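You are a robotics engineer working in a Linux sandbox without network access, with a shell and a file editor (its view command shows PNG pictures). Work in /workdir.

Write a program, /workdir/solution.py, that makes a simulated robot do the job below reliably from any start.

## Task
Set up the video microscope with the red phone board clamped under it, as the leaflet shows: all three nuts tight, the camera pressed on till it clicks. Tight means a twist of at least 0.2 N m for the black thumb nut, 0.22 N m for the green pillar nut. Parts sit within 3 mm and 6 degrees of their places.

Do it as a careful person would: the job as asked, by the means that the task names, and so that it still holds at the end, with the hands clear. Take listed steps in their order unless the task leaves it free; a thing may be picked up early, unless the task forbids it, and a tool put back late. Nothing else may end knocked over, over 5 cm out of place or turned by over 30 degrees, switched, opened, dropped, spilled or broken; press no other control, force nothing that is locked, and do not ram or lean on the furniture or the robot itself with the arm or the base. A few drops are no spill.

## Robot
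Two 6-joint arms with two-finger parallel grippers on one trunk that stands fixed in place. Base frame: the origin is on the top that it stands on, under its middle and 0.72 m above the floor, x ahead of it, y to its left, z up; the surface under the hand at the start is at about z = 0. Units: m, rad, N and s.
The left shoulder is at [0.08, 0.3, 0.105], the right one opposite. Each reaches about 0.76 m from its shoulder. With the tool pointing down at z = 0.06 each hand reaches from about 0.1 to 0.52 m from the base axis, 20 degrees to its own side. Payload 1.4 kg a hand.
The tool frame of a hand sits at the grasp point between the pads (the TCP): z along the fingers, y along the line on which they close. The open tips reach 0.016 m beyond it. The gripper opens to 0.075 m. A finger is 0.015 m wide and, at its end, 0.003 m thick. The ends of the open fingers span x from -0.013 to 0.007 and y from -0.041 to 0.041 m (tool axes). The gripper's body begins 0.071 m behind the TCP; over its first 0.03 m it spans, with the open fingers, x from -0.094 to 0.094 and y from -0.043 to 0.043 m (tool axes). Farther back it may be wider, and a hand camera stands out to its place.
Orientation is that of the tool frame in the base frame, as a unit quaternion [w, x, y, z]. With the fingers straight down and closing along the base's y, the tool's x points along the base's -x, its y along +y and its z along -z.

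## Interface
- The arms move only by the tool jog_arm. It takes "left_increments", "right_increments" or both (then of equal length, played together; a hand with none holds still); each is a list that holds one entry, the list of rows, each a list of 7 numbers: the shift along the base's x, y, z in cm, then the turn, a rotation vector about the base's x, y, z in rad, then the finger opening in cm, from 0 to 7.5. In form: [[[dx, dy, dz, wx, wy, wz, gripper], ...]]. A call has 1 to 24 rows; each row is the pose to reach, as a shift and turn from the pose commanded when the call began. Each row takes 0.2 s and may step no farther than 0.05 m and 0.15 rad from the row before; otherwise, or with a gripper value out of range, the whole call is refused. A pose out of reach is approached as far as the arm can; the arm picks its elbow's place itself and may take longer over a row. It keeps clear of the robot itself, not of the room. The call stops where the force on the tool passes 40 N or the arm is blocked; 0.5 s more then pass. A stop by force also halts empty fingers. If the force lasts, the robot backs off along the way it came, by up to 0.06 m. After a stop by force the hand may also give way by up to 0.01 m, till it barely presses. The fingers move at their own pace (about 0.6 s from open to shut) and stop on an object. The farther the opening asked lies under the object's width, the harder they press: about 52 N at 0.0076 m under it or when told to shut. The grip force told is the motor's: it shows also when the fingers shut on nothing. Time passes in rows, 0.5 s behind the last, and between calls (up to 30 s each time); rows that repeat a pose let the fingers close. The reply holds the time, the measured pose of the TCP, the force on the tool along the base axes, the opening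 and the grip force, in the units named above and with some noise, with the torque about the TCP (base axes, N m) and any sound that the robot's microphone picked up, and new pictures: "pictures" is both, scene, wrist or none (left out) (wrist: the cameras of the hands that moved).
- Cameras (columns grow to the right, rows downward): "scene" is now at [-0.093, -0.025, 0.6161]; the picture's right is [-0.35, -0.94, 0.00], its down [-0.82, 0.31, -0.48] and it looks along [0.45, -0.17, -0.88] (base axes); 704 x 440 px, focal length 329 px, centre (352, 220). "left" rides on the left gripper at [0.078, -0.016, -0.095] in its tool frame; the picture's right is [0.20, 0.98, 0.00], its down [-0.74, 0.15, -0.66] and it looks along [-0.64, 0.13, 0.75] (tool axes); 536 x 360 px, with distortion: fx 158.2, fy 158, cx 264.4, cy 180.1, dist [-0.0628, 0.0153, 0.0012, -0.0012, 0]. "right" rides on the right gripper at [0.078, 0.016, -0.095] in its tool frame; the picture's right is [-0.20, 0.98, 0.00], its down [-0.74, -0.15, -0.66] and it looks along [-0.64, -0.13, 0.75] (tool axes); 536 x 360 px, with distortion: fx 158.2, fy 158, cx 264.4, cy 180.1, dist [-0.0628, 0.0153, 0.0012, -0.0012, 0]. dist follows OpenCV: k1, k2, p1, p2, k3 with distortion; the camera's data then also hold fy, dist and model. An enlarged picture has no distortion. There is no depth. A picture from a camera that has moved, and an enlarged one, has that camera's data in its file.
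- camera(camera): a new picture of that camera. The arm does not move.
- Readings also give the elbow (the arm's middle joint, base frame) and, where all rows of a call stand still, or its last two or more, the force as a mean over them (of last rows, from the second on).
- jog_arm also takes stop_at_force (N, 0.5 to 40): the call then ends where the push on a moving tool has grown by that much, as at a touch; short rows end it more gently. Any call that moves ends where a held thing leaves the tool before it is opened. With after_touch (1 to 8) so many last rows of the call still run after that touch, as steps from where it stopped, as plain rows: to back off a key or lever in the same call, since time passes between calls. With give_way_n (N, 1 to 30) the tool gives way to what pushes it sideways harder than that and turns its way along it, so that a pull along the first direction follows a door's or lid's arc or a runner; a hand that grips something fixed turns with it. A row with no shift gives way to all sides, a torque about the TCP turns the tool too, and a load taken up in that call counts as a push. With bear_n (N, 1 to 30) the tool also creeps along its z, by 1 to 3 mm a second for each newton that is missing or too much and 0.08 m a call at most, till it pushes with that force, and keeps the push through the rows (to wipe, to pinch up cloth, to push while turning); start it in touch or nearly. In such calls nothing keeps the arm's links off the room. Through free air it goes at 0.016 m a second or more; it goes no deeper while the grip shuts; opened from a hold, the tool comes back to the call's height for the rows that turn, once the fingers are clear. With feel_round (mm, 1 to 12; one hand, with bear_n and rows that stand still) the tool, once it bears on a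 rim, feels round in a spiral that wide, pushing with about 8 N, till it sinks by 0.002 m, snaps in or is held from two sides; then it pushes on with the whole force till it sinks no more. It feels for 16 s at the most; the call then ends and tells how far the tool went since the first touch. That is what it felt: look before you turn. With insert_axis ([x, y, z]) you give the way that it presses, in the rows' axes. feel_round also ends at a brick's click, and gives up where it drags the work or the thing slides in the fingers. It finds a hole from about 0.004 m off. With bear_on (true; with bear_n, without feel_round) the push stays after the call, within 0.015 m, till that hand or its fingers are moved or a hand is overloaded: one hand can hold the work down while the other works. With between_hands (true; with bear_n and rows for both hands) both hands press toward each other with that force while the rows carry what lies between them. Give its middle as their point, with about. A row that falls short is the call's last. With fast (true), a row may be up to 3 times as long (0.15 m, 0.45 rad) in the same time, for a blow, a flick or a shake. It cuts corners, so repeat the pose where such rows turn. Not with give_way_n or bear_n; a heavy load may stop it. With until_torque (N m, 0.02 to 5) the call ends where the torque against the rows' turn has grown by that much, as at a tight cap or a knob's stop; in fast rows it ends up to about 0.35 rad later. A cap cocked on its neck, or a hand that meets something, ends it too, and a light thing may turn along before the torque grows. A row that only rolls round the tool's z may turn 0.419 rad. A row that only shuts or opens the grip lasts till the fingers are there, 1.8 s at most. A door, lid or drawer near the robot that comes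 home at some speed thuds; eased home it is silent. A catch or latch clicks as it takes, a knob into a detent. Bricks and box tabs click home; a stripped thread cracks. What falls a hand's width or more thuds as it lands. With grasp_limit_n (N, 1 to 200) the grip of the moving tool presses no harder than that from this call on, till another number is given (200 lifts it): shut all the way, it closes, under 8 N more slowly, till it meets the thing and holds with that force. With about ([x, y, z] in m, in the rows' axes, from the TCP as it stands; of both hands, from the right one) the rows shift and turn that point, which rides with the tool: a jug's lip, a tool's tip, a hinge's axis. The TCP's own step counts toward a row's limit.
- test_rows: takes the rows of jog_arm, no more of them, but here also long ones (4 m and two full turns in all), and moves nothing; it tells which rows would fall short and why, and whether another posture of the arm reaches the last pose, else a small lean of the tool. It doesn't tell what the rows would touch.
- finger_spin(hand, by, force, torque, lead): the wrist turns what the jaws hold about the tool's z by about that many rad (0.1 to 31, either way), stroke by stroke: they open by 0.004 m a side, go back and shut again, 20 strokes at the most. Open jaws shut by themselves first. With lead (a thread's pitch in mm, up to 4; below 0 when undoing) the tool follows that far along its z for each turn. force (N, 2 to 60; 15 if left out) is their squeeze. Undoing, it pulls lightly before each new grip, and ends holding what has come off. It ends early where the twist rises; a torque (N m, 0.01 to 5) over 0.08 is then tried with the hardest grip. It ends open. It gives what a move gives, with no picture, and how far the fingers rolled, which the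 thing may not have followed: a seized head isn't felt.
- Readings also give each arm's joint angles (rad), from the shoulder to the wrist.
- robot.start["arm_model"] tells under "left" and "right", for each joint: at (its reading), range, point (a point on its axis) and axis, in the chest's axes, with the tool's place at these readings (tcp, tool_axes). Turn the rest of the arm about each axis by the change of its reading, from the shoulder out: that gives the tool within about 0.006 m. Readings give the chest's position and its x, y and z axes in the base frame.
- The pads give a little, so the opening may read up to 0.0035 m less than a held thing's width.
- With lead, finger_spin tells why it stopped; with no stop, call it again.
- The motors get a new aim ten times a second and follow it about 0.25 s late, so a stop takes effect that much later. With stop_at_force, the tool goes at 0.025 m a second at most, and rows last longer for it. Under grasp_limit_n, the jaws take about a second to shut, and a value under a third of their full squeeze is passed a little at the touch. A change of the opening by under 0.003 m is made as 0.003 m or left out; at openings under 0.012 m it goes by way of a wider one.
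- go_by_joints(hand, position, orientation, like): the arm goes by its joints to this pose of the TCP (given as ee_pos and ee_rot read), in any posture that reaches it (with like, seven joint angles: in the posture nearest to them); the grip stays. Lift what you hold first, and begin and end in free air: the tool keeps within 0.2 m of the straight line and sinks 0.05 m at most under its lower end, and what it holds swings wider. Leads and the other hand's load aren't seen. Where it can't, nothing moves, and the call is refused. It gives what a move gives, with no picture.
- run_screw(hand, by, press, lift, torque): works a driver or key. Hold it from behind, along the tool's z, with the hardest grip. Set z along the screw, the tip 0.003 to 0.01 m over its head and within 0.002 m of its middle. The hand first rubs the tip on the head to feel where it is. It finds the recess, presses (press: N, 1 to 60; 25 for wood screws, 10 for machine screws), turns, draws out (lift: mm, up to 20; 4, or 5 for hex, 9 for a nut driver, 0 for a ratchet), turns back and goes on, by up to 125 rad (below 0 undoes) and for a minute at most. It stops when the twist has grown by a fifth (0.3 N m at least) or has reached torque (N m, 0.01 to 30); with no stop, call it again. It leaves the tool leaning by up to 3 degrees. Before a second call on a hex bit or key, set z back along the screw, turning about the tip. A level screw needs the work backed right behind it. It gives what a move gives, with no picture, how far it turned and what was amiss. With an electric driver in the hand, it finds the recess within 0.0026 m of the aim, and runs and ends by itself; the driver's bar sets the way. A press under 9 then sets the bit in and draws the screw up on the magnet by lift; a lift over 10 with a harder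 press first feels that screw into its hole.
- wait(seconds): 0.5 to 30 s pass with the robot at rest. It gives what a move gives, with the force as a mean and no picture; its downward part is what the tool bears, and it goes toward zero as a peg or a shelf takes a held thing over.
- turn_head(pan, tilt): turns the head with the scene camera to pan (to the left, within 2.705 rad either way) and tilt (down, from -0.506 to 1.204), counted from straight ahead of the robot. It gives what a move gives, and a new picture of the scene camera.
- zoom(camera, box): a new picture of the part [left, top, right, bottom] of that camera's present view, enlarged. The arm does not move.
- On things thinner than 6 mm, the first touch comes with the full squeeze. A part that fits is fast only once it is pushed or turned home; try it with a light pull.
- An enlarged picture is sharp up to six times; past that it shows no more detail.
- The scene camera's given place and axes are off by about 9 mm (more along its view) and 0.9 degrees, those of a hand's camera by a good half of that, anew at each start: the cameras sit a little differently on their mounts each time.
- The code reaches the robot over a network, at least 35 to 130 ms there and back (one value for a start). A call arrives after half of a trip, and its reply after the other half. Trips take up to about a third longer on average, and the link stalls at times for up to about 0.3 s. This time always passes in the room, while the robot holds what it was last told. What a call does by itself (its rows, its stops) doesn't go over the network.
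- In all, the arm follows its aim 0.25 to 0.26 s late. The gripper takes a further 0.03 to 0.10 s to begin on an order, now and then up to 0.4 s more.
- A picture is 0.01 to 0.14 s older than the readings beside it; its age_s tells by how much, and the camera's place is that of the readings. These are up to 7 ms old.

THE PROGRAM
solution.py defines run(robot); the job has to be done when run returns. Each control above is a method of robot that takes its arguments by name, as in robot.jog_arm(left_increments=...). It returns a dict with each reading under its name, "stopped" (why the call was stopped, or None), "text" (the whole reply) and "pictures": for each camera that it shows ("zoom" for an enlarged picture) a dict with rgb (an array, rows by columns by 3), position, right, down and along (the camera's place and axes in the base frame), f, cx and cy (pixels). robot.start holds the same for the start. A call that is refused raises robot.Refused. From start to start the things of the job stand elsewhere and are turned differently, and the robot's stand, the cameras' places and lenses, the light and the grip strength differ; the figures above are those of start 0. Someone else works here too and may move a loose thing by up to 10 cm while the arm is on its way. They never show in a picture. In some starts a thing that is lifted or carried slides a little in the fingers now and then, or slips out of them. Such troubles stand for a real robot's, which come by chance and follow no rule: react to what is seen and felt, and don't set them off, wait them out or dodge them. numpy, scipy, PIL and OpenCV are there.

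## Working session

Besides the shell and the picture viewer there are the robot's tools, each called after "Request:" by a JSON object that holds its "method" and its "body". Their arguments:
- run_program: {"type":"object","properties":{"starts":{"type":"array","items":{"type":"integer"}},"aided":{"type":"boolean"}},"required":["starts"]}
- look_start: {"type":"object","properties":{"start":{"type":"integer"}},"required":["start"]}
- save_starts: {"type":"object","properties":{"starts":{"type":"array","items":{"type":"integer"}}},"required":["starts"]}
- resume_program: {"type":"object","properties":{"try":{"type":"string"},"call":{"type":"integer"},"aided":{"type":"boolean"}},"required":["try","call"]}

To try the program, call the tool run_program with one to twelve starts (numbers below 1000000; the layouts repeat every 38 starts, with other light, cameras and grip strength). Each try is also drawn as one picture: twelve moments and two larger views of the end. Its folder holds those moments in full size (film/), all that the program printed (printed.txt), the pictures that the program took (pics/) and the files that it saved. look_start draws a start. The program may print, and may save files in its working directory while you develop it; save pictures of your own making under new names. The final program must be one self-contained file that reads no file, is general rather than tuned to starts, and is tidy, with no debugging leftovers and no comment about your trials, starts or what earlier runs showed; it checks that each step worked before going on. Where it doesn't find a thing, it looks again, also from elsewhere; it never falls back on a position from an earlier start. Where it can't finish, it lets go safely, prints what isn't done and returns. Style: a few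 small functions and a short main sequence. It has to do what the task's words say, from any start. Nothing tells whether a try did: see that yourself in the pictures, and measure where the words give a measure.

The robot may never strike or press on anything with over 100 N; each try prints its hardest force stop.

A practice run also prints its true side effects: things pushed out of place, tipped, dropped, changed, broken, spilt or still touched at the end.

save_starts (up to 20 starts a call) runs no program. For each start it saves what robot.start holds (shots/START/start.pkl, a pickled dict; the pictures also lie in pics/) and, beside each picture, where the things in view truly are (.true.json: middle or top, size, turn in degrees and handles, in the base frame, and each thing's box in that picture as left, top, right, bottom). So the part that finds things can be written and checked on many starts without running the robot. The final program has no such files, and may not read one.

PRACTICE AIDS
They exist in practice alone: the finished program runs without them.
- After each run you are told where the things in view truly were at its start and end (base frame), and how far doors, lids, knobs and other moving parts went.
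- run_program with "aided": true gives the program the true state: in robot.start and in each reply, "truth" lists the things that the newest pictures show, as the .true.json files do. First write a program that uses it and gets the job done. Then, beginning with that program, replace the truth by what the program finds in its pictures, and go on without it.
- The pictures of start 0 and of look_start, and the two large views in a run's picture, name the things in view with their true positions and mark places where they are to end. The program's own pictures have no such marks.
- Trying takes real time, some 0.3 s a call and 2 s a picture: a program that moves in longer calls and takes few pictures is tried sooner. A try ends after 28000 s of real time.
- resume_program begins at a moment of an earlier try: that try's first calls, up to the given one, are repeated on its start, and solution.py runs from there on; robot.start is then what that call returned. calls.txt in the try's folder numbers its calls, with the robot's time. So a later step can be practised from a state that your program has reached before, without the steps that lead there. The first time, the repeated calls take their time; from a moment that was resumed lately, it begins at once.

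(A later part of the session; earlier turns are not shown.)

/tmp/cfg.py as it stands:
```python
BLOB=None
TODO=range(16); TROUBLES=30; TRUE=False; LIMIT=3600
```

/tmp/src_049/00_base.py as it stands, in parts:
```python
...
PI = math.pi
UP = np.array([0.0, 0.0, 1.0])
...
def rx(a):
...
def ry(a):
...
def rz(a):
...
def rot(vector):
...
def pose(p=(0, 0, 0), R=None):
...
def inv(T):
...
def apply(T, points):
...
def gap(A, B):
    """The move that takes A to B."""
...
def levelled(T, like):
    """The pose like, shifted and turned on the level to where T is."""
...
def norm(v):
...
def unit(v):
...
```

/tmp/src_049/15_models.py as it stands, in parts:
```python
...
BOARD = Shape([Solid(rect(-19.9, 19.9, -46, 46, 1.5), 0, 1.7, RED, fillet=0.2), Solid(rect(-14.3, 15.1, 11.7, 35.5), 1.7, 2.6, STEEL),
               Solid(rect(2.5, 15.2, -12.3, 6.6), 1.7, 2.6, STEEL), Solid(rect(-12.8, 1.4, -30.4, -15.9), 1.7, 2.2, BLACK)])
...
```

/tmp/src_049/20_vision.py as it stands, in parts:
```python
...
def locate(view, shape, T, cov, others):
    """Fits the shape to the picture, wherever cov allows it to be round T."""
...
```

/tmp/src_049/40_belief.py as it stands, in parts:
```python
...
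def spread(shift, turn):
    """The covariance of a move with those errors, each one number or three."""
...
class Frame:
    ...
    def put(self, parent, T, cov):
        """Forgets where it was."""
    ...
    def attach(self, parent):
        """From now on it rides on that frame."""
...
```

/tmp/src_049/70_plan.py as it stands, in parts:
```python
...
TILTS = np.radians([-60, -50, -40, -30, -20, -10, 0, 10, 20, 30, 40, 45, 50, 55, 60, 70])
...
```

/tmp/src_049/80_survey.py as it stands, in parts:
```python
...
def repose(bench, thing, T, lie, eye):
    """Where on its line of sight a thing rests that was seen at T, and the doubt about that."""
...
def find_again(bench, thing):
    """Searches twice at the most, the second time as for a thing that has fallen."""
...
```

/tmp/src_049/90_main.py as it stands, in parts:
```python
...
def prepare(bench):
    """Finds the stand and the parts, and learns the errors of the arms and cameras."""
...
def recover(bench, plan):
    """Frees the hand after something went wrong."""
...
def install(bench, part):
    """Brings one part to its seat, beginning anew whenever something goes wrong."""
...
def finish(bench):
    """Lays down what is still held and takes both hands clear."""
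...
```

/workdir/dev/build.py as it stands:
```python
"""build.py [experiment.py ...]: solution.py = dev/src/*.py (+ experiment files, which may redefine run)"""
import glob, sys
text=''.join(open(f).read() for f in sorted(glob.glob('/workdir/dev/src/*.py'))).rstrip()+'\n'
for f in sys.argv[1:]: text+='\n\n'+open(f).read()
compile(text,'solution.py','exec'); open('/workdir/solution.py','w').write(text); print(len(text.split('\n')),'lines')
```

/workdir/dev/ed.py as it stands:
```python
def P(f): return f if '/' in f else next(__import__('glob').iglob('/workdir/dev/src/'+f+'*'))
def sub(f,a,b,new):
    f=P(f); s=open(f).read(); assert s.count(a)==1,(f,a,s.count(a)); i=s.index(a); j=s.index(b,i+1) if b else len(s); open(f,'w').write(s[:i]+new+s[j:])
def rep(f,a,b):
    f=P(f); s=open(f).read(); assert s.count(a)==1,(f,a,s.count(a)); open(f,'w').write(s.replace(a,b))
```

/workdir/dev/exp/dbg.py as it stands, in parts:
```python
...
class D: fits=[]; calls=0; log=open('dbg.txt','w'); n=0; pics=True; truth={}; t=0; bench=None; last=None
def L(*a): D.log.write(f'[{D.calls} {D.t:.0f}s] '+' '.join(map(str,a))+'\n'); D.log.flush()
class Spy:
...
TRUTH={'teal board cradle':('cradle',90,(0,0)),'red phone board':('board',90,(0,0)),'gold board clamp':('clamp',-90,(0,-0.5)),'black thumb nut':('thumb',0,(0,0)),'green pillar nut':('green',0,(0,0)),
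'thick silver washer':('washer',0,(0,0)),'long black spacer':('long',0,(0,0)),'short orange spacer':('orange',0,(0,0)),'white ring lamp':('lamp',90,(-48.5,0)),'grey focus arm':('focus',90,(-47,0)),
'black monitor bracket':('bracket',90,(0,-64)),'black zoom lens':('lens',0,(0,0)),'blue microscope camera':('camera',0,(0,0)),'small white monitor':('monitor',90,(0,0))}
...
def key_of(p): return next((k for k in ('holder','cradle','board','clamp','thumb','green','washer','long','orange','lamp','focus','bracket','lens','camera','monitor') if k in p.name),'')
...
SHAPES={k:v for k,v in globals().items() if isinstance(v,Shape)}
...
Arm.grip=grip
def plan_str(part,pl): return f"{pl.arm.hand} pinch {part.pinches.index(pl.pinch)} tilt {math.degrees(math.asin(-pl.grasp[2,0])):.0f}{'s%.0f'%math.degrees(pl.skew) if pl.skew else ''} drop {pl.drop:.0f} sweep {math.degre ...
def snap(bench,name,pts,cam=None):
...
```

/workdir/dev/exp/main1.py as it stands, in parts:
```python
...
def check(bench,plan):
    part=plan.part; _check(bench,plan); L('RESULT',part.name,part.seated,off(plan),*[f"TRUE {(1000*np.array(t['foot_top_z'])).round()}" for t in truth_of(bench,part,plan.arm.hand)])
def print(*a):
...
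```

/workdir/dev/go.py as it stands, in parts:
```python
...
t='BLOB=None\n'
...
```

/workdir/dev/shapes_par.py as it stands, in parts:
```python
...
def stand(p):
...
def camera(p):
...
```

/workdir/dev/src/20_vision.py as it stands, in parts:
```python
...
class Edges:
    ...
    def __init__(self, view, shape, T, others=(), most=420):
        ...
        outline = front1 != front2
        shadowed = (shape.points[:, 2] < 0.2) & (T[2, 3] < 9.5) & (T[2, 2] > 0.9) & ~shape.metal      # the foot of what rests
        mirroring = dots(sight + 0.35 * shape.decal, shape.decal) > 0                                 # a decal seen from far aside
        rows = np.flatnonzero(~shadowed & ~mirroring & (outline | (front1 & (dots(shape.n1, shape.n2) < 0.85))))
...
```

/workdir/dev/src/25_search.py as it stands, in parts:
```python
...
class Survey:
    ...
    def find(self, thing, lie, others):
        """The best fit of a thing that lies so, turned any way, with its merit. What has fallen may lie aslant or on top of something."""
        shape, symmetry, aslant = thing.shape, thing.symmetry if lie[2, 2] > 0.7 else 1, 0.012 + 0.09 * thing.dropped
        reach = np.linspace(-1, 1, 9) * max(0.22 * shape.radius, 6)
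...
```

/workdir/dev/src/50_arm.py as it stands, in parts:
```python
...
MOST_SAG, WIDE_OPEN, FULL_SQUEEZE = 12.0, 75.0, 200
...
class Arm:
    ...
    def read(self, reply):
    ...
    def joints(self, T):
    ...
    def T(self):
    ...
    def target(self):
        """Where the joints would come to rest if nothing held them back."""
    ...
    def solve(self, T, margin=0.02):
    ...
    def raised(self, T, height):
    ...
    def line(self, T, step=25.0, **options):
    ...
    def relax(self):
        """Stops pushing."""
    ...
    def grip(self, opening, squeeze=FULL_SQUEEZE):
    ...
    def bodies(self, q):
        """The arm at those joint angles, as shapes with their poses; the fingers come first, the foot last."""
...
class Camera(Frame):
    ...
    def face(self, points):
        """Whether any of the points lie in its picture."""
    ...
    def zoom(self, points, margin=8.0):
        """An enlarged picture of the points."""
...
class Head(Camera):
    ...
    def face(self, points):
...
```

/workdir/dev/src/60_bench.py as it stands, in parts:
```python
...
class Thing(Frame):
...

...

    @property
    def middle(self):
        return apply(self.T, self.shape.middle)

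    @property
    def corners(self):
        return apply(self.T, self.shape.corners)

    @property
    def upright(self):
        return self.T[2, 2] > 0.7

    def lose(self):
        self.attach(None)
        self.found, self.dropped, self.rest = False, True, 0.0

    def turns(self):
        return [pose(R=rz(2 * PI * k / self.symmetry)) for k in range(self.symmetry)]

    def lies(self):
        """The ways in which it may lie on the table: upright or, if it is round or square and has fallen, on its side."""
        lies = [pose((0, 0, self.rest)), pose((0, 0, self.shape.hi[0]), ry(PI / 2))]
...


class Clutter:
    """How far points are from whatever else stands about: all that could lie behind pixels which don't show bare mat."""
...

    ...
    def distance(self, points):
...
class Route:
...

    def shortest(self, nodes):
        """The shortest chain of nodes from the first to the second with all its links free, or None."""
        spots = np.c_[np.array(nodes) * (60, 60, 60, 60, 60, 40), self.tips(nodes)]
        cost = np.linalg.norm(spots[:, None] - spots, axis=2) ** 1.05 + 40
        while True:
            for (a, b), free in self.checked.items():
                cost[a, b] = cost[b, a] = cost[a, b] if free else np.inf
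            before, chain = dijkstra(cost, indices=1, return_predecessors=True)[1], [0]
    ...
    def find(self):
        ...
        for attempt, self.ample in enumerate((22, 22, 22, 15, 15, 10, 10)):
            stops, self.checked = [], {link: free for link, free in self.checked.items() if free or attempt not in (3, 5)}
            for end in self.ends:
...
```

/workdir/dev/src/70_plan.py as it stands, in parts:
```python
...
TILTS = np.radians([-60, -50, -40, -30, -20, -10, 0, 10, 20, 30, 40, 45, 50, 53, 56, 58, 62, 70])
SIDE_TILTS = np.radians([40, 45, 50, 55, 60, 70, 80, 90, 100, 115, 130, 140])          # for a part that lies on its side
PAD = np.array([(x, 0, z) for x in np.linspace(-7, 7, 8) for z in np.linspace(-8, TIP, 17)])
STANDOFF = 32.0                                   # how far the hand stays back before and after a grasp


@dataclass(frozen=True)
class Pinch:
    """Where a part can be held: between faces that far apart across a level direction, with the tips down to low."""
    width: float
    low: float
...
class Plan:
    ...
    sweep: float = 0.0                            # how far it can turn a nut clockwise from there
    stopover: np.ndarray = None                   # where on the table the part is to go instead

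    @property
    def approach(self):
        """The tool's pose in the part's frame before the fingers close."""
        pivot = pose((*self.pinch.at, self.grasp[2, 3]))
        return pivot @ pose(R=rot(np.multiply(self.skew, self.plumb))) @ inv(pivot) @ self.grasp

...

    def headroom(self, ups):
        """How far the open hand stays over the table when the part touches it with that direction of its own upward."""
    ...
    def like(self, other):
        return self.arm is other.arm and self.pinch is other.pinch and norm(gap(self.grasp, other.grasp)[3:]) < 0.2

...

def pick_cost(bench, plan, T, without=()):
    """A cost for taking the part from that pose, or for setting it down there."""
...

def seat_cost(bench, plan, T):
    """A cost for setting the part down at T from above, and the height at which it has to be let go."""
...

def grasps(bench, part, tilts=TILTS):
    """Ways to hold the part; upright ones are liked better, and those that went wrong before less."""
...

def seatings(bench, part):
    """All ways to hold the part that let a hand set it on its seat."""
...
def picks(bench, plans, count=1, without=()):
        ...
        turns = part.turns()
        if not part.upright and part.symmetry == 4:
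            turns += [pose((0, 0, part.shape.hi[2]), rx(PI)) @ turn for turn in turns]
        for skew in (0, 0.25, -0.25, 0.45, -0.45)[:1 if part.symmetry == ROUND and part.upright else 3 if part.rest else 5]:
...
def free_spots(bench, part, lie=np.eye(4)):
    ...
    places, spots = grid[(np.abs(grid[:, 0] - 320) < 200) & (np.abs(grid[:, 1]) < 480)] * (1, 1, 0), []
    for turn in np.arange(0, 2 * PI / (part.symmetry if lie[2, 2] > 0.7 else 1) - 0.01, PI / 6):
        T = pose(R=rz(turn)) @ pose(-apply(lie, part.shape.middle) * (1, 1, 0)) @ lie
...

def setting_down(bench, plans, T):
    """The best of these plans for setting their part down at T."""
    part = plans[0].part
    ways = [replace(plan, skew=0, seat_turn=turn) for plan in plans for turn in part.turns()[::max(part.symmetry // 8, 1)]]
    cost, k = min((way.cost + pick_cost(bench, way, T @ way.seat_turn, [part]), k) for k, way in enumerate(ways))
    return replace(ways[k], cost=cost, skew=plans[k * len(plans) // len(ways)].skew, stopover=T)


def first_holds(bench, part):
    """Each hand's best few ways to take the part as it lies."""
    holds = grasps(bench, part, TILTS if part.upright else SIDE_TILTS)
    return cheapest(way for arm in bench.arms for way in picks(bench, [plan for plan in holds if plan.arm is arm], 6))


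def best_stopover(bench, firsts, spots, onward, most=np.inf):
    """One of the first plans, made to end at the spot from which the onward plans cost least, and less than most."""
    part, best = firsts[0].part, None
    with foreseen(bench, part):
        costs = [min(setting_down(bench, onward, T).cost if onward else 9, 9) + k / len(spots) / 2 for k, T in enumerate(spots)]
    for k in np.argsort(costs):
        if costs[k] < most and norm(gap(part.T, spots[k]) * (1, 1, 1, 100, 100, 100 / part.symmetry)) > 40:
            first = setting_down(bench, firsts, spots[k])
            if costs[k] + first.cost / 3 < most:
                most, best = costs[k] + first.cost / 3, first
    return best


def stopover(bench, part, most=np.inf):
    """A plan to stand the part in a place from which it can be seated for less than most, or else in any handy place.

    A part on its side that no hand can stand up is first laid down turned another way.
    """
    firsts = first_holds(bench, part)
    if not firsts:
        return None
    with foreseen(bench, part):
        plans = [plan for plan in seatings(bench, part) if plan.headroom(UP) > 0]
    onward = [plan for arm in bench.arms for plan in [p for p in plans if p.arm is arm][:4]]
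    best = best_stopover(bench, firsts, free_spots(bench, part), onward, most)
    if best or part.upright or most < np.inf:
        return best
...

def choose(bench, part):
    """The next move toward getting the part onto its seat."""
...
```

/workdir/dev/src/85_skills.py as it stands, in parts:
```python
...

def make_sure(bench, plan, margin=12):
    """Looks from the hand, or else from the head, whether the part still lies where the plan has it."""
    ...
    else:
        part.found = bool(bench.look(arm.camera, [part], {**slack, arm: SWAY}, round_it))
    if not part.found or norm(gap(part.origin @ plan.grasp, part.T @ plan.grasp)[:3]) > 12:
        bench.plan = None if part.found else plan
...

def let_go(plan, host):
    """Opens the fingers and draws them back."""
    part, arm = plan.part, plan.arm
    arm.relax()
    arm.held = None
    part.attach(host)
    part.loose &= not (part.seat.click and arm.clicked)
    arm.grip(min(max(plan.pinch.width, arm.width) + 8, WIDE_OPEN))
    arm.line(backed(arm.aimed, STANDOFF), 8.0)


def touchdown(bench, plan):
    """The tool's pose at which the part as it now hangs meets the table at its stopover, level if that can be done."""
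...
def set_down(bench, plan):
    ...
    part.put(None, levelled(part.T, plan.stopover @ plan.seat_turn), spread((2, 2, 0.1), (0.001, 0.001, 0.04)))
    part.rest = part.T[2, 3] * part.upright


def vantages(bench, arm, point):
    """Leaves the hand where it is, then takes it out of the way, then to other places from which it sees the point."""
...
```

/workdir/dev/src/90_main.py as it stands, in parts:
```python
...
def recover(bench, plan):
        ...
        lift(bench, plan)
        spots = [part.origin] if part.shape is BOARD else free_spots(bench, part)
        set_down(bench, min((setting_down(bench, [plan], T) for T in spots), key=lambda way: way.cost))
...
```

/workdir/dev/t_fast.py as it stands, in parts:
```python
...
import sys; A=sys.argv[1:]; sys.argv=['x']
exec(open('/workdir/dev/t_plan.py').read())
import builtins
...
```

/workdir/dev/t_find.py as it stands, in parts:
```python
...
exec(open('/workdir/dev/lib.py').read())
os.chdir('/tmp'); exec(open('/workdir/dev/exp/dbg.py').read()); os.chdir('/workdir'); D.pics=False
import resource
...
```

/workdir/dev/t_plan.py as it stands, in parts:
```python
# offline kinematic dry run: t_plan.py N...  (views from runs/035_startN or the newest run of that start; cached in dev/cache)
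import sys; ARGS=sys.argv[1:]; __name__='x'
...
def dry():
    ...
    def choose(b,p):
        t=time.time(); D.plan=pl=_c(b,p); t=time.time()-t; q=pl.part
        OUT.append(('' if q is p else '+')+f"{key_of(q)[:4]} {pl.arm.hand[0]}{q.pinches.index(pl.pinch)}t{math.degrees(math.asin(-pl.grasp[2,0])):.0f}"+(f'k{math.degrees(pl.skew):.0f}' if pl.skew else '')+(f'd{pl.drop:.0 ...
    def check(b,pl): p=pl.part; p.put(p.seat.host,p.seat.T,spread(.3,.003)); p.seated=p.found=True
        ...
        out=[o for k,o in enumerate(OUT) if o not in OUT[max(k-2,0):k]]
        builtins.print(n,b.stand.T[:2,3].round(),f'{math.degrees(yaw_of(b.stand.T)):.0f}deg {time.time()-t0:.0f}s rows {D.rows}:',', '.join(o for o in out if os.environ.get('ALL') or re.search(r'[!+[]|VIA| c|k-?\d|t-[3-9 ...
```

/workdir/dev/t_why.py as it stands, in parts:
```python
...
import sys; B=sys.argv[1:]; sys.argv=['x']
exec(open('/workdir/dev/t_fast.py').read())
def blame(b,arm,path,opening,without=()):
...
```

```bash
cd /workdir; rm -rf /tmp/src_17a; cp -r dev/src /tmp/src_17a; cat > /tmp/e1.py <<'E'
exec(open('/workdir/dev/ed.py').read())
# ---- lies
sub('60','    def lies(self):','class Clutter:','''    @property
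    def reversible(self):
        """Whether it is the same either way up."""
        return len(self.shape.solids) == 1

    def lies(self):
        """The ways in which it may lie on the table: upright or, once it has fallen, rolled over about its length."""
        size, lies = self.shape.hi - self.shape.lo, [pose((0, 0, self.rest))]
        for quarters in (1, 2, 3)[:self.dropped * (1 if self.reversible else 3)]:
            R = (ry if size[1] > size[0] + 1 else rx)(quarters * PI / 2)
            *base, height = np.abs(R) @ size
            if min(base) > 0.37 * height:
                lies.append(pose((0, 0, -(self.shape.corners @ R[2]).min()), R))
        return lies

    def lie(self, T):
        """The way in which it lies at that pose."""
        return max(self.lies(), key=lambda lie: max(lie[2, :3] @ (T @ turn)[2, :3] for turn in self.turns()))


''')
rep('20','''        shadowed = (shape.points[:, 2] < 0.2) & (T[2, 3] < 9.5) & (T[2, 2] > 0.9) & ~shape.metal      # the foot of what rests
''','''        height = shape.points @ np.round(T[2, :3])
        resting = T[2, 3] + height.min() < 9.5 and np.abs(T[2, :3]).max() > 0.9
        shadowed = resting & (height < height.min() + 0.2) & ~shape.metal
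''')
rep('20',"> 0                                 # a decal seen","> 0                # a decal seen")
rep('25',"thing.symmetry if lie[2, 2] > 0.7 else 1","thing.symmetry if abs(lie[2, 2]) > 0.7 else 1")
# ---- plans
sub('70','SIDE_TILTS =','PAD =','')
rep('70','STANDOFF = 32.0 ','''DIRECTIONS = unit(np.array([v for v in product(range(-10, 11), repeat=3) if max(map(abs, v)) == 10]))
STANDOFF = 32.0 ''')
rep('70','''

@dataclass
class Seat:''','''
    def lying(self, lie):
        """The pinch on the same spot of a part that lies so, in the table's axes; if it lies on one of the faces, on top and bottom."""
        across, (x, y, z) = lie[:3, :3] @ rz(self.across)[:, 0], apply(lie, (*self.at, (self.low + self.high) / 2))
        if lie[2, 2] > 0.7:
            yield self
        elif abs(across[2]) < 0.1:
            low, high = (z - 8, z + 2) if lie[2, 2] > -0.7 else (lie[2, 3] - self.high + 1, lie[2, 3] - self.low)
            yield replace(self, low=max(low, 0.6), high=high, across=math.atan2(across[1], across[0]), at=(x, y))
        elif abs(across[2]) > 0.99:
            (x, y, _), top = apply(lie, (*self.at, self.high / 2)), z + self.width / 2
            yield replace(self, width=self.high, low=top - 10, high=top, across=math.atan2(lie[1, 2], lie[0, 2]), at=(x, y))


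@dataclass
class Seat:''')
rep('70','''part is to go instead
''','''part is to go instead
    lean: float = 0.0                             # how far from upright it has to be let go there
    up: tuple = (0, 0, 1)                         # with this direction of its own upward
''')
rep('70',"        pivot = pose((*self.pinch.at, self.grasp[2, 3]))\n","        pivot = pose(apply(self.grasp, (0, 0, 6)))\n")
rep('70','''    def headroom(self, ups):''','''    @property
    def leaning(self):
        """The pose, in its upright frame, of the part as it leans on its lowest corner."""
        corners = self.part.shape.corners
        foot = corners[np.argmin(corners @ self.up)]
        return pose(foot * (1, 1, 0), rot(self.lean * unit(np.cross(self.up, UP)))) @ pose(-foot)

    @property
    def retreat(self):
        """How far the hand has to draw back after letting go."""
        return STANDOFF + self.part.shape.radius * (self.lean > 0)

    def headroom(self, ups):''')
rep('70',"self.pinch is other.pinch","self.pinch == other.pinch")
sub('70','def pick_cost(','def seat_cost(','''def pick_cost(bench, plan, T, without=(), retreat=STANDOFF):
    """A cost for taking the part from that pose, or for setting it down there."""
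    arm, tool = plan.arm, T @ plan.approach
    if arm.solve(tool) is None:
        return np.inf
    poses = [backed(tool, back) for back in np.arange(0, retreat + 1, STANDOFF / 2)] + [arm.raised(tool, STANDOFF)]
    cost = strain(bench, arm, poses, plan.opening, without)
    return cost + 2.0 * (cost < np.inf and hidden(bench, plan, arm.joints(backed(tool, STANDOFF)), T))


''')
sub('70','def grasps(','def seatings(','''def grasps(bench, part, lie=np.eye(4)):
    """Ways to hold the part as it lies; straight down is liked best, and what went wrong before less."""
    upright, pinches = lie[2, 2] > 0.7, [lying for pinch in part.pinches for lying in pinch.lying(lie)]
    frame, sides = (np.eye(4), (1, -1)[:1 + part.symmetry % 2]) if upright else (inv(lie), (1, -1))
    plans = [Plan(part, arm, pinch, frame @ pinch.tool(side, tilt), pinch.cost + (0.5 * tilt if tilt > 0 else -2 * tilt))
             for arm, pinch, side, tilt in product(bench.arms, pinches, sides, TILTS)]
    return cheapest(replace(plan, cost=plan.cost + 0.6 * sum(map(plan.like, part.failed))) for plan in plans)


''')
rep('70',"if not part.upright and part.symmetry == 4:","if part.reversible and not part.upright:")
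rep('70',"turns += [pose((0, 0, part.shape.hi[2]), rx(PI)) @ turn","turns += [pose((0, 0, part.shape.hi[2]), ry(PI)) @ turn")
rep('70',"part.symmetry if lie[2, 2] > 0.7 else 1","part.symmetry if abs(lie[2, 2]) > 0.7 else 1")
sub('70','def setting_down(','def choose(','''def setting_down(bench, plans, T):
    """The best of these plans for setting their part down at T."""
    part = plans[0].part
    ways = [replace(plan, seat_turn=turn @ plan.leaning, stopover=T) for plan in plans for turn in part.turns()[::max(part.symmetry // 8, 1)]]
    costs = [way.cost + pick_cost(bench, replace(way, skew=0), T @ way.seat_turn, [part], way.retreat) for way in ways]
    return replace(ways[np.argmin(costs)], cost=min(costs))


def by_hand(bench, plans):
    return [[plan for plan in plans if plan.arm is arm] for arm in bench.arms]


def holds(bench, part):
    return grasps(bench, part, part.lie(part.T))


def best_stopover(bench, plans, spots, onward, most=np.inf):
    """One of the plans, made to end at the spot from which the onward plans cost least, and less than most."""
    firsts, best = [first for own in by_hand(bench, plans) for first in picks(bench, own, 6)], None
    if not firsts:
        return None
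    part = firsts[0].part
    with foreseen(bench, part):
        costs = [min(setting_down(bench, onward, T).cost if onward else 9, 9) + k / len(spots) / 2 for k, T in enumerate(spots)]
    for k in np.argsort(costs):
        if costs[k] < most and norm(gap(part.T, spots[k]) * (1, 1, 1, 100, 100, 100 / part.symmetry)) > 40:
            first = setting_down(bench, firsts, spots[k])
            if (cost := costs[k] + first.cost * (2 if first.lean else 1 / 3)) < most:
                most, best = cost, first
    return best


def rightings(bench, part, spots):
    """Ways to hold a part that has fallen over, and to let it go at one of these spots as nearly upright as the table allows."""
    plans = []
    for plan in holds(bench, part):
        headroom = plan.headroom(DIRECTIONS)
        for up in {tuple(max(DIRECTIONS[headroom > margin], key=UP.dot, default=-UP)) for margin in (6.5, 16)}:
            lean = math.acos(up[2])
            plans.append(replace(plan, up=up, lean=lean, cost=plan.cost / 2 + 3 * lean + bench.chance.uniform(0, 0.4)))
    return [plan for plan in cheapest(plans)[:150] if any(setting_down(bench, [plan], T).cost < np.inf for T in spots[:36])]


def stopover(bench, part, most=np.inf):
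    """A plan to stand the part in a place from which it can be seated for less than most, or else in any handy place.

    A part that has fallen over and lies badly for standing it up is first laid down turned another way.
    """
    spots = free_spots(bench, part)
    with foreseen(bench, part):
        onward = [plan for own in by_hand(bench, [plan for plan in seatings(bench, part) if plan.headroom(UP) > 0]) for plan in own[:4]]
    if part.upright:
        return best_stopover(bench, holds(bench, part), spots, onward, most)
    plans = rightings(bench, part, spots)
    best = best_stopover(bench, plans, spots, onward, most)
    if not plans or most < np.inf or best and best.lean < plans[0].lean + 0.3:
        return best
    onward = [replace(plan, up=UP, lean=0, cost=plan.cost - plans[0].cost) for plan in plans[:8]]
    return best_stopover(bench, holds(bench, part), free_spots(bench, part, part.lie(part.T)), onward, 4) or best


def hindrances(bench, part):
    """The fewest loose parts that have to go before a hand can get at this one."""
    others = [other for other in bench.parts if other.found and not other.seated and other is not part and other.shape is not BOARD]
    others = sorted((other for other in others if norm(other.middle - part.middle) < 300), key=lambda other: -other.shape.radius)
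    for other in list(others):
        if picks(bench, holds(bench, part), without=[o for o in others if o is not other]):
            others.remove(other)
    return others if picks(bench, holds(bench, part), without=others) else []


def way_out(bench, part, depth=2):
    """A plan to move the part aside or, if it is hemmed in, one that is in its way."""
    plan = None if part.shape is BOARD and part.upright else stopover(bench, part)
    for other in hindrances(bench, part) if depth and not plan else ():
        plan = plan or way_out(bench, other, depth - 1)
    return plan


def shut_in(bench, part):
    """Whether the part will be much harder to get at when its turn has come than it is now."""
    now = picks(bench, holds(bench, part))
    with foreseen(bench, part):
        then = picks(bench, holds(bench, part))
    return bool(now) and (not then or then[0].cost > now[0].cost + 0.6)


''')
# ---- skills
sub('85','def let_go(','def touchdown(','''def let_go(plan, host):
    """Opens the fingers and draws them back."""
    part, arm = plan.part, plan.arm
    arm.relax()
    arm.held = None
    part.attach(host)
    part.loose &= not (part.seat.click and arm.clicked)
    arm.grip(min(max(plan.pinch.width, arm.width) + (8 if host else 13), WIDE_OPEN))
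    arm.line(backed(arm.aimed, plan.retreat), 8.0)


''')
rep('85','''    part.rest = part.T[2, 3] * part.upright
''','''    part.rest = part.T[2, 3] * part.upright
    if plan.lean:
        part.lose()
''')
rep('90',"spots = [part.origin] if part.shape is BOARD else free_spots(bench, part)",
        "spots = [part.origin] if part.shape is BOARD else free_spots(bench, part) or [part.origin]\n        spots += [] if part.origin[2, 2] > 0.7 else free_spots(bench, part, part.lie(part.origin))")
# ---- routes
rep('60','''** 1.05 + 40
''','''** 1.05 + 40
        if self.arm.held:                                 # a load is best kept low
            cost *= 1 + (spots[:, None, 8] + spots[:, 8]) / 250
''')
rep('60','''    def shortest(self, nodes):''','''    def level_stops(self):
        """Stops over the straight swing, and nearer to the foot and farther from it, with the tool turned as it is there."""
        stops = [self.arm.solve(self.arm.raised(pose(out * rz(q[0])[:, 0]) @ self.arm.tool(q), rise))
                 for q, rise, out in product(np.linspace(*self.ends, 4), (0, 45, 90, 135), (0, -70, 70)) if rise or out]
        return [q for q in stops if q is not None]

    def shortest(self, nodes):''')
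rep('60',"            stops, self.checked = [], {link","            stops = self.level_stops() if self.arm.held and not attempt else []\n            self.checked = {link")
E
python3 /tmp/e1.py; grep -n "def find" -A18 dev/src/60_bench.py; cat /tmp/fast_4.txt /tmp/fast_5.txt | cut -c1-420
```

```text
274:    def find(self):
275-        nodes = list(self.ends)
276-        for attempt, self.ample in enumerate((22, 22, 22, 15, 15, 10, 10)):
277-            stops = self.level_stops() if self.arm.held and not attempt else []
278-            self.checked = {link: free for link, free in self.checked.items() if free or attempt not in (3, 5)}
279-            for end in self.ends:
280-                steps = self.climb(end)
281-                tucked = np.r_[steps[-1][0], -0.45, 1.2, 1.2, 0, steps[-1][5]]
282-                stops += steps + [steps[-1] + share * (tucked - steps[-1]) - (0, rise, 0, 0, 0, 0) + self.chance.normal(0, 0.1 * attempt, 6)
283-                                  for share in (0, 0.2, 0.45, 0.9) for rise in (0, 0.15, 0.35) if share or rise]
284-            nodes += [q for q, free in zip(stops, self.free(stops)) if free]
285-            way = self.shortest(nodes)
286-            if way:
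287-                return way
288-        raise Trouble('there is no clear way for the arm')
289-
290-
5 30 1 [ 274. -385.] 42s 20: thum r0t-30 VIA, lamp r0t0 VIA, focu r0t0 VIA, brac r2t40 c2.2, moni r3t0 VIA
5 30 4 [ 279. -135.] 67s 20: clam r1t40 VIA, lamp r0t0 VIA, oran r0t50k-14 VIA, moni r3t40 VIA
5 30 5 [ 178. -180.] 43s 19: clam l0t0 VIA, lamp r0t0 VIA, oran r0t-20 VIA
5 30 6 [276. -88.] 86s 21: crad r0t20k14 VIA, clam l1t53k14 c3.8 VIA, lamp r0t0 VIA, focu r0t0 VIA, moni r0t50 VIA
5 30 7 [ 278. -183.] 51s 17: brac r0t0 VIA, !!no hand can take the washer as it lies[ 141. -253.] 38, moni l1t70
```

```bash
cd /workdir; export OMP_NUM_THREADS=1; cat > /tmp/e1.py <<'E'
exec(open('/workdir/dev/ed.py').read())
rep('/workdir/dev/t_plan.py',"{q.pinches.index(pl.pinch)}t{math.degrees(math.asin(-pl.grasp[2,0])):.0f}\"","{pinch_no(q,pl)}t{math.degrees(math.asin(-pl.grasp[2,0])):.0f}\"+(f' lean{math.degrees(pl.lean):.0f}' if pl.lean else ' LIE' if pl.stopover is not None and pl.stopover[2,2]<.7 else '')")
rep('/workdir/dev/exp/dbg.py','def plan_str(part,pl): return f"{pl.arm.hand} pinch {part.pinches.index(pl.pinch)}',"def pinch_no(part,pl): return part.pinches.index(pl.pinch) if pl.pinch in part.pinches else f'w{pl.pinch.width:.0f}'\ndef plan_str(part,pl): return f\"{pl.arm.hand} pinch {pinch_no(part,pl)}")
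rep('/workdir/dev/exp/dbg.py',' cost {pl.cost:.1f}"'," cost {pl.cost:.1f}{' lean %.0f'%math.degrees(pl.lean) if pl.lean else ''}\"")
E
python3 /tmp/e1.py; cat > dev/t_lie.py <<'E'
# t_lie.py SEED COUNT [part indices]: dry runs with a fallen part (env ROUTES=1: with routes)
import sys; Z=sys.argv[1:]; sys.argv=['x']
exec(open('/workdir/dev/t_fast.py').read())
rng=np.random.default_rng(int(Z[0])); dry(); attend=lambda b,p:None
if not os.environ.get('ROUTES'): teleport()
def search(b,p):
    lie=p.lie(p.T); m=p.middle; turn=max(p.turns(),key=lambda t:lie[2,:3]@(p.T@t)[2,:3]); T=p.T@turn; up=T[:3,:3]@lie[2,:3]
    T=pose(R=rot(math.acos(min(up[2],1))*unit(np.cross(up,UP))))@T; T=levelled(T,lie); T=pose((m-apply(T,p.shape.middle))*(1,1,0))@T
    p.put(None,T,spread(.3,.003)); p.found=True; OUT.append('->'+str(np.round(T[2,:3]).astype(int))); return True
NS=[int(f[:-2]) for f in os.listdir('dev/cache')]
for trial in range(int(Z[1])):
    n=rng.choice(NS); k=rng.choice([int(a) for a in Z[2:]] or [0,2,4,6,7,8,9,10,12,13,14]); b,parts=make(trial,0,n); p=parts[k]
    for q in parts[:k]: q.put(q.seat.host,q.seat.T,spread(.3,.003)); q.seated=q.found=True
    p.lose(); lie=p.lies()[rng.integers(1,len(p.lies()))]; org=p.middle
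    for _ in range(200):
        xy=org+(b.stand.T[:3,3]-org)*rng.uniform(0,.8)+rng.normal(0,30,3)
        T=pose(xy*(1,1,0),rz(rng.uniform(0,2*PI)))@pose(-apply(lie,p.shape.middle)*(1,1,0))@lie
        if min(s.distance(apply(inv(U)@T,p.shape.points)).min() for s,U in b.scene(p)+b.robot_bodies())>2 and b.clutter.distance(apply(T,p.shape.sketch)).min()>2: break
    p.put(None,T,spread(.3,.003)); p.found=True; OUT=[]; t0=time.time(); D.rows=0
    try: install(b,p)
    except (Trouble,Hopeless) as t:
        near=sorted((round(o.shape.distance(apply(inv(o.T)@p.T,p.shape.points)).min()),key_of(o) or o.name) for o in b.things if o.found and o is not p)[:2]
        OUT.append('!!'+str(t)+f' near {near} clutter {b.clutter.distance(p.corners).min():.0f} picks {len(picks(b,holds(b,p)))} alone {len(picks(b,holds(b,p),without=b.things))} stand {b.stand.T[:2,3].round()}')
    builtins.print(n,T[:2,3].round(),np.round(lie[2,:3]).astype(int),f'{time.time()-t0:.0f}s',', '.join(OUT),flush=True)
E
timeout 560 python3 dev/t_lie.py 1 14 2>&1 | cut -c1-330; cat /tmp/fast_4.txt /tmp/fast_5.txt | grep '!' | cut -c1-420;  cat /tmp/fast_4.txt /tmp/fast_5.txt | wc -l
```

```text
22 [ 436. -127.] [0 1 0] 71s +moni r3t20 VIA [28s], oran rw30t90 LIE VIA [41s], oran r0t70d36 c2.4
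3 [398. 156.] [0 1 0] 2s oran l0t-40 c2.3
25 [ 352. -235.] [ 0 -1  0] 28s lamp rw22t-0 lean20 VIA [26s], ->[0 0 1], lamp l0t58
24 [ 303. -321.] [ 0 -1  0] 4s gree r0t58
23 [ 449. -229.] [ 0  0 -1] 69s came rw44t-58 lean79 c5.1 VIA [37s], ->[0 1 0], came l0t70k26 c4.3 [32s]
7 [ 194. -343.] [1 0 0] 39s brac rw24t0 lean22 VIA [33s], ->[0 0 1], brac l0t20 VIA, brac l0t58
10 [484. -96.] [0 1 0] 98s gree rw34t-60 LIE VIA [93s], gree l0t56
23 [ 309. -418.] [ 0  0 -1] 23s brac rw30t40 lean51 c3.8 VIA, ->[0 0 1], brac l0t45
0 [ 42. 145.] [0 1 0] 1s oran l0t56
20 [ 443. -312.] [0 1 0] 24s focu rw40t0 lean27k14 c3.3 VIA, ->[0 0 1], focu r0t20
10 [ 169. -399.] [1 0 0] 58s brac rw24t0 LIE VIA [34s], brac lw24t-0 lean20 VIA, ->[0 0 1], brac l0t40
11 [265. 224.] [0 1 0] 1s oran l0t70
5 [ 199. -460.] [ 0  0 -1] 100s lens rw44t-58 lean73 c4.8 VIA, ->[0 1 0], lens lw44t80 LIE VIA [52s], lens lw44t60 VIA, lens r0t40
5 30 7 [ 278. -183.] 51s 17: brac r0t0 VIA, !!no hand can take the washer as it lies[ 141. -253.] 38, moni l1t70
12
```

```bash
cd /workdir; export OMP_NUM_THREADS=1; cat > /tmp/e1.py <<'E'
exec(open('/workdir/dev/ed.py').read())
rep('85','''def make_sure(bench, plan, margin=12):''','''def tell_lie(bench, arm, part):
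    """Looks from close by which way up a part lies that has fallen; some of its sides are much alike from afar."""
    view, lie, finds = arm.camera.zoom(part.corners, 16), part.lie(part.T), []
    for other in part.lies():
        T = levelled(part.T, lie) @ inv(lie) @ other
        T = pose((part.middle - apply(T, part.shape.middle)) * (1, 1, 0)) @ T
        fit = locate(view, part.shape, T, FALLEN, bench.scene(part) + arm.bodies(arm.q)[:1])
        finds.append((fit.count * (fit.score - 0.6) * (1.15 if (other == lie).all() else 1), fit.T, other))
    merit, T, best = max(finds, key=lambda find: find[0])
    if merit > 10 and (best != lie).any():
        part.put(None, *repose(bench, part, T, best, view.T[:3, 3]))


def make_sure(bench, plan, margin=12):''')
rep('85','''    else:
        part.found = bool(bench.look(arm.camera''','''    else:
        if part.dropped and margin:
            tell_lie(bench, arm, part)
        part.found = bool(bench.look(arm.camera''')
rep('85',"norm(gap(part.origin @ plan.grasp, part.T @ plan.grasp)[:3]) > 12","norm(gap(part.origin @ plan.grasp, part.T @ plan.grasp) * (1, 1, 1, 12, 12, 0)) > 12")
E
python3 /tmp/e1.py; cat dev/go.py; cat dev/src/40_belief.py; cat > dev/exp/upset.py <<'E'
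exec(MAIN1)
def truth_now(bench,part,cam='scene'):
    return [t for t in bench.robot.camera(camera=cam).get('truth',[]) if TRUTH.get(t['name'],[0])[0]==key_of(part)]
_tell=tell_lie
def tell_lie(bench,arm,part):
    view=arm.camera.zoom(part.corners,16); nm=lambda sh: next((k for k,v in SHAPES.items() if v is sh),None) or ('fingers',round(arm.width),1.5)
    with open('lie.pkl','ab') as fo: pickle.dump(dict(call=D.calls,name=part.name,jpg=cv2.imencode('.jpg',np.clip(view.rgb,0,255).astype('u1'),[1,97])[1],f=view.f,centre=view.centre,C=view.T,T=part.T,others=[(nm(s),U) for s,U in bench.scene(part)+arm.bodies(arm.q)[:1]],truth=truth_now(bench,part,arm.hand)),fo)
    g=globals(); _l=g['locate']; out=[]
    def loc(v,s,T,*a): f=_l(v,s,T,*a); out.append(f'{np.round(T[2,:3]).astype(int)} {f.score:.2f}/{f.count}'); return f
    g['locate']=loc; before=part.T[2,:3]
    try: _tell(bench,arm,part)
    finally: g['locate']=_l
    L('LIE',part.name,before.round(1),'->',part.T[2,:3].round(1),out)
def upset(bench,part,target):
    spots=free_spots(bench,part); plans=[]
    for plan in holds(bench,part):
        up=tuple(max(DIRECTIONS[plan.headroom(DIRECTIONS)>8],key=target.dot,default=UP))
        plans.append(replace(plan,up=up,lean=max(math.acos(up[2]),0.01),cost=plan.cost/2+3*math.acos(min(target@up,1))))
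    plans=[p for p in cheapest(plans)[:150] if any(setting_down(bench,[p],T).cost<np.inf for T in spots[:36])]
    firsts=picks(bench,plans,6); ways=[]
    for T in spots[:60] if firsts else ():
        w=setting_down(bench,firsts,T); P=apply(T@w.seat_turn,part.shape.sketch); d=-(T@w.seat_turn)[:3,:3]@np.array(w.up); fall=unit((T@w.seat_turn)[:3,2]*(1,1,0))
        foot=P[P[:,2].argmin()]; P=np.array([foot+fall*s+(0,0,8) for s in np.linspace(0,2*part.shape.radius if w.lean>1.3 else 40,8)])
        room=min(bench.clutter.distance(P).min(),*(s.distance(apply(inv(U),P)).min() for s,U in bench.scene(part)+bench.robot_bodies()))
        ways.append(replace(w,cost=w.cost+max(0,60-room)/10))
    ways=cheapest(ways)
    if not ways: L('TROUBLE no upset'); return False
    bench.plan=plan=ways[0]; L('UPSET',part.name,target,plan_str(part,plan),plan.stopover[:2,3])
    fetch(bench,plan); lift(bench,plan); set_down(bench,plan); return True
def show(bench,part,tag):
    L('STATE',tag,part.name,part.found,part.middle.round(),'up',part.T[2,:3].round(2),[(np.round(1000*np.array(t['centre'])).tolist(),t['foot_top_z'],{k:v for k,v in t.items() if k not in('name','centre','foot_top_z','box','size')}) for t in truth_now(bench,part)])
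    if bench.head.face(part.corners): snap(bench,f'v{D.calls:04d}_{key_of(part)}',part.corners)
JOBS=[]
def run(robot):
    robot=Spy(robot)
    try:
        D.bench=bench=Bench(robot); add_kit(bench); parts=bench.parts; prepare(bench)
        rng=np.random.default_rng(); jobs=[JOBS[k] for k in rng.permutation(len(JOBS))]
        for k,quarters in jobs:
            part=parts[k]; size=part.shape.hi-part.shape.lo; target=(ry if size[1]>size[0]+1 else rx)(quarters*PI/2)[2]
            try:
                for _ in range(3):
                    if not part.found: find_again(bench,part); show(bench,part,'found')
                    if part.T[2,:3]@target>0.8 or quarters!=2 and abs(part.T[2,2])<0.5: break
                    try:
                        if not upset(bench,part,target): break
                    except Trouble as t: L('TROUBLE in upset',t); bench.plan and recover(bench,bench.plan)
                for _ in range(8):
                    if not part.found: find_again(bench,part); show(bench,part,'found')
                    try:
                        bench.plan=plan=way_out(bench,part)
                        if plan is None: L('TROUBLE no way'); break
                        L('=====',plan.part.name,plan_str(plan.part,plan),plan.stopover[:3,3].round(),plan.stopover[2,2].round())
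                        if part.upright:
                            bench.travel(plan.arm,plan.arm.joints(backed(part.T@plan.pick_turn@plan.approach,STANDOFF)),plan.opening); part.local=part.local@plan.pick_turn; part.origin=part.T; make_sure(bench,plan); break
                        fetch(bench,plan); lift(bench,plan); set_down(bench,plan)
                    except Trouble as t:
                        L('TROUBLE',t)
                        if bench.plan: bench.plan.part.failed.append(bench.plan); recover(bench,bench.plan)
                for a in bench.arms: bench.park(a)
                show(bench,part,'END')
            except (Trouble,Hopeless) as t: L('TROUBLE job',t); part.mapped=False
        finish(bench); L('DONE')
    except Exception: L('FAILED',traceback.format_exc()); sys.stdout.write(traceback.format_exc()[-150:])
E
```

```text
"""go.py MAIN 'python settings' [checkpoint file]"""
import sys,base64,subprocess,re
t='BLOB=None\n'
if len(sys.argv)>3: t=f"BLOB={base64.b64encode(open(sys.argv[3],'rb').read())!r}\nCALL={re.findall(r'_(\d+)\.z',sys.argv[3])[0]}\n"
open('/tmp/cfg.py','w').write(t+sys.argv[2]+'\n')
open('/tmp/main.py','w').write(open(f'/workdir/dev/exp/{sys.argv[1]}.py').read().replace('exec(MAIN1)',open('/workdir/dev/exp/main1.py').read()))
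subprocess.run(['python3','/workdir/dev/build.py','/workdir/dev/exp/dbg.py','/tmp/main.py','/tmp/cfg.py'])
# ---------------------------------------------------------------- what is known, and how well

def lever(r):
    """Turns a rigid move about one point into the same move about a point r farther on."""
    return np.block([[np.eye(3), np.cross(r, np.eye(3))], [np.zeros((3, 3)), np.eye(3)]])


def both(R):
    return np.kron(np.eye(2), R)


def spread(shift, turn):
    """The covariance of a move with those errors, each one number or three."""
    return np.diag(np.r_[np.broadcast_to(shift, 3), np.broadcast_to(turn, 3)] ** 2)


class Belief:
    """A Kalman filter over the errors of the joint readings, of the cameras' mounts and of all things' poses."""
    SIZE = 6 * 32

    def __init__(self):
        self.P, self.owners, self.used = np.zeros((self.SIZE, self.SIZE)), [], 0

    def claim(self, owner, cov):
        slot = slice(self.used, self.used + len(cov))
        self.P[slot, slot], self.used = cov, slot.stop
        self.owners.append(owner)
        return slot

    def observe(self, H, info, pull):
        """Takes in a measurement of H x, given as its information and that times its deviation."""
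        gain = self.P @ H.T @ np.linalg.inv(np.eye(len(H)) + info @ H @ self.P @ H.T)
        change = gain @ pull
        self.P = self.P - gain @ info @ H @ self.P
        self.P = (self.P + self.P.T) / 2
        for owner in self.owners:
            owner.nudge(change[owner.slot])

    def fade(self, slot, kept, cov):
        """Keeps only that share of what is known in the slot, and adds new doubt."""
        self.P[slot] *= np.reshape(kept, (-1, 1))
        self.P[:, slot] *= kept
        self.P[slot, slot] += cov


class Frame:
    """An uncertain pose that rides on a parent frame (None: the base)."""

    def __init__(self, belief, parent, local, cov):
        self.belief, self.parent, self.local, self.slot = belief, parent, local, belief.claim(self, cov)

    @property
    def T(self):
        return self.local if self.parent is None else self.parent.T @ self.local

    def nudge(self, change):
        self.local = moved(self.local, change)

    def slope(self, other=None):
        """How its pose moves with each of the filter's unknowns, in the base frame or as seen from another."""
        H = np.zeros((6, Belief.SIZE))
        H[:, self.slot] = np.eye(6) if self.parent is None else both(self.parent.T[:3, :3])
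        for frame, sign in ((self.parent, 1), (other, -1)):
            if frame is not None:
                H += sign * lever(self.T[:3, 3] - frame.T[:3, 3]) @ frame.slope()
        return H

    def doubt(self, other=None):
        H = self.slope(other)
        return H @ self.belief.P @ H.T

    def loosen(self, cov):
        self.belief.fade(self.slot, 1.0, cov)

    def put(self, parent, T, cov):
        """Forgets where it was."""
        self.parent, self.local = parent, T if parent is None else inv(parent.T) @ T
        self.belief.fade(self.slot, 0.0, cov)

    def attach(self, parent):
        """From now on it rides on that frame."""
        back, A = np.eye(4) if parent is None else inv(parent.T), np.eye(Belief.SIZE)
        A[self.slot] = both(back[:3, :3]) @ self.slope(parent)
        self.belief.P = A @ self.belief.P @ A.T
        self.parent, self.local = parent, back @ self.T
```

```bash
cd /workdir; cat /tmp/fast_4.txt /tmp/fast_5.txt | cut -c1-330 | tail -n +1 | grep -E '!|c[3-9]'; cat /tmp/fast_4.txt | wc -l; pkill -f t_fast; python3 dev/go.py upset "LIMIT=1800; JOBS=[(0,2),(0,2),(2,1),(4,2),(5,2),(5,1),(7,2),(7,2),(9,2),(9,2),(9,1),(9,3),(10,1),(10,2),(10,2),(10,3),(12,2),(12,1),(14,2),(14,1),(13,1),(6,1),(8,1)]"; python3 -c "import ast;ast.parse(open('solution.py').read())"
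```

```text
5 30 6 [276. -88.] 86s 21: crad r0t20k14 VIA, clam l1t53k14 c3.8 VIA, lamp r0t0 VIA, focu r0t0 VIA, moni r0t50 VIA
5 30 7 [ 278. -183.] 51s 17: brac r0t0 VIA, !!no hand can take the washer as it lies[ 141. -253.] 38, moni l1t70
0
2819 lines
```

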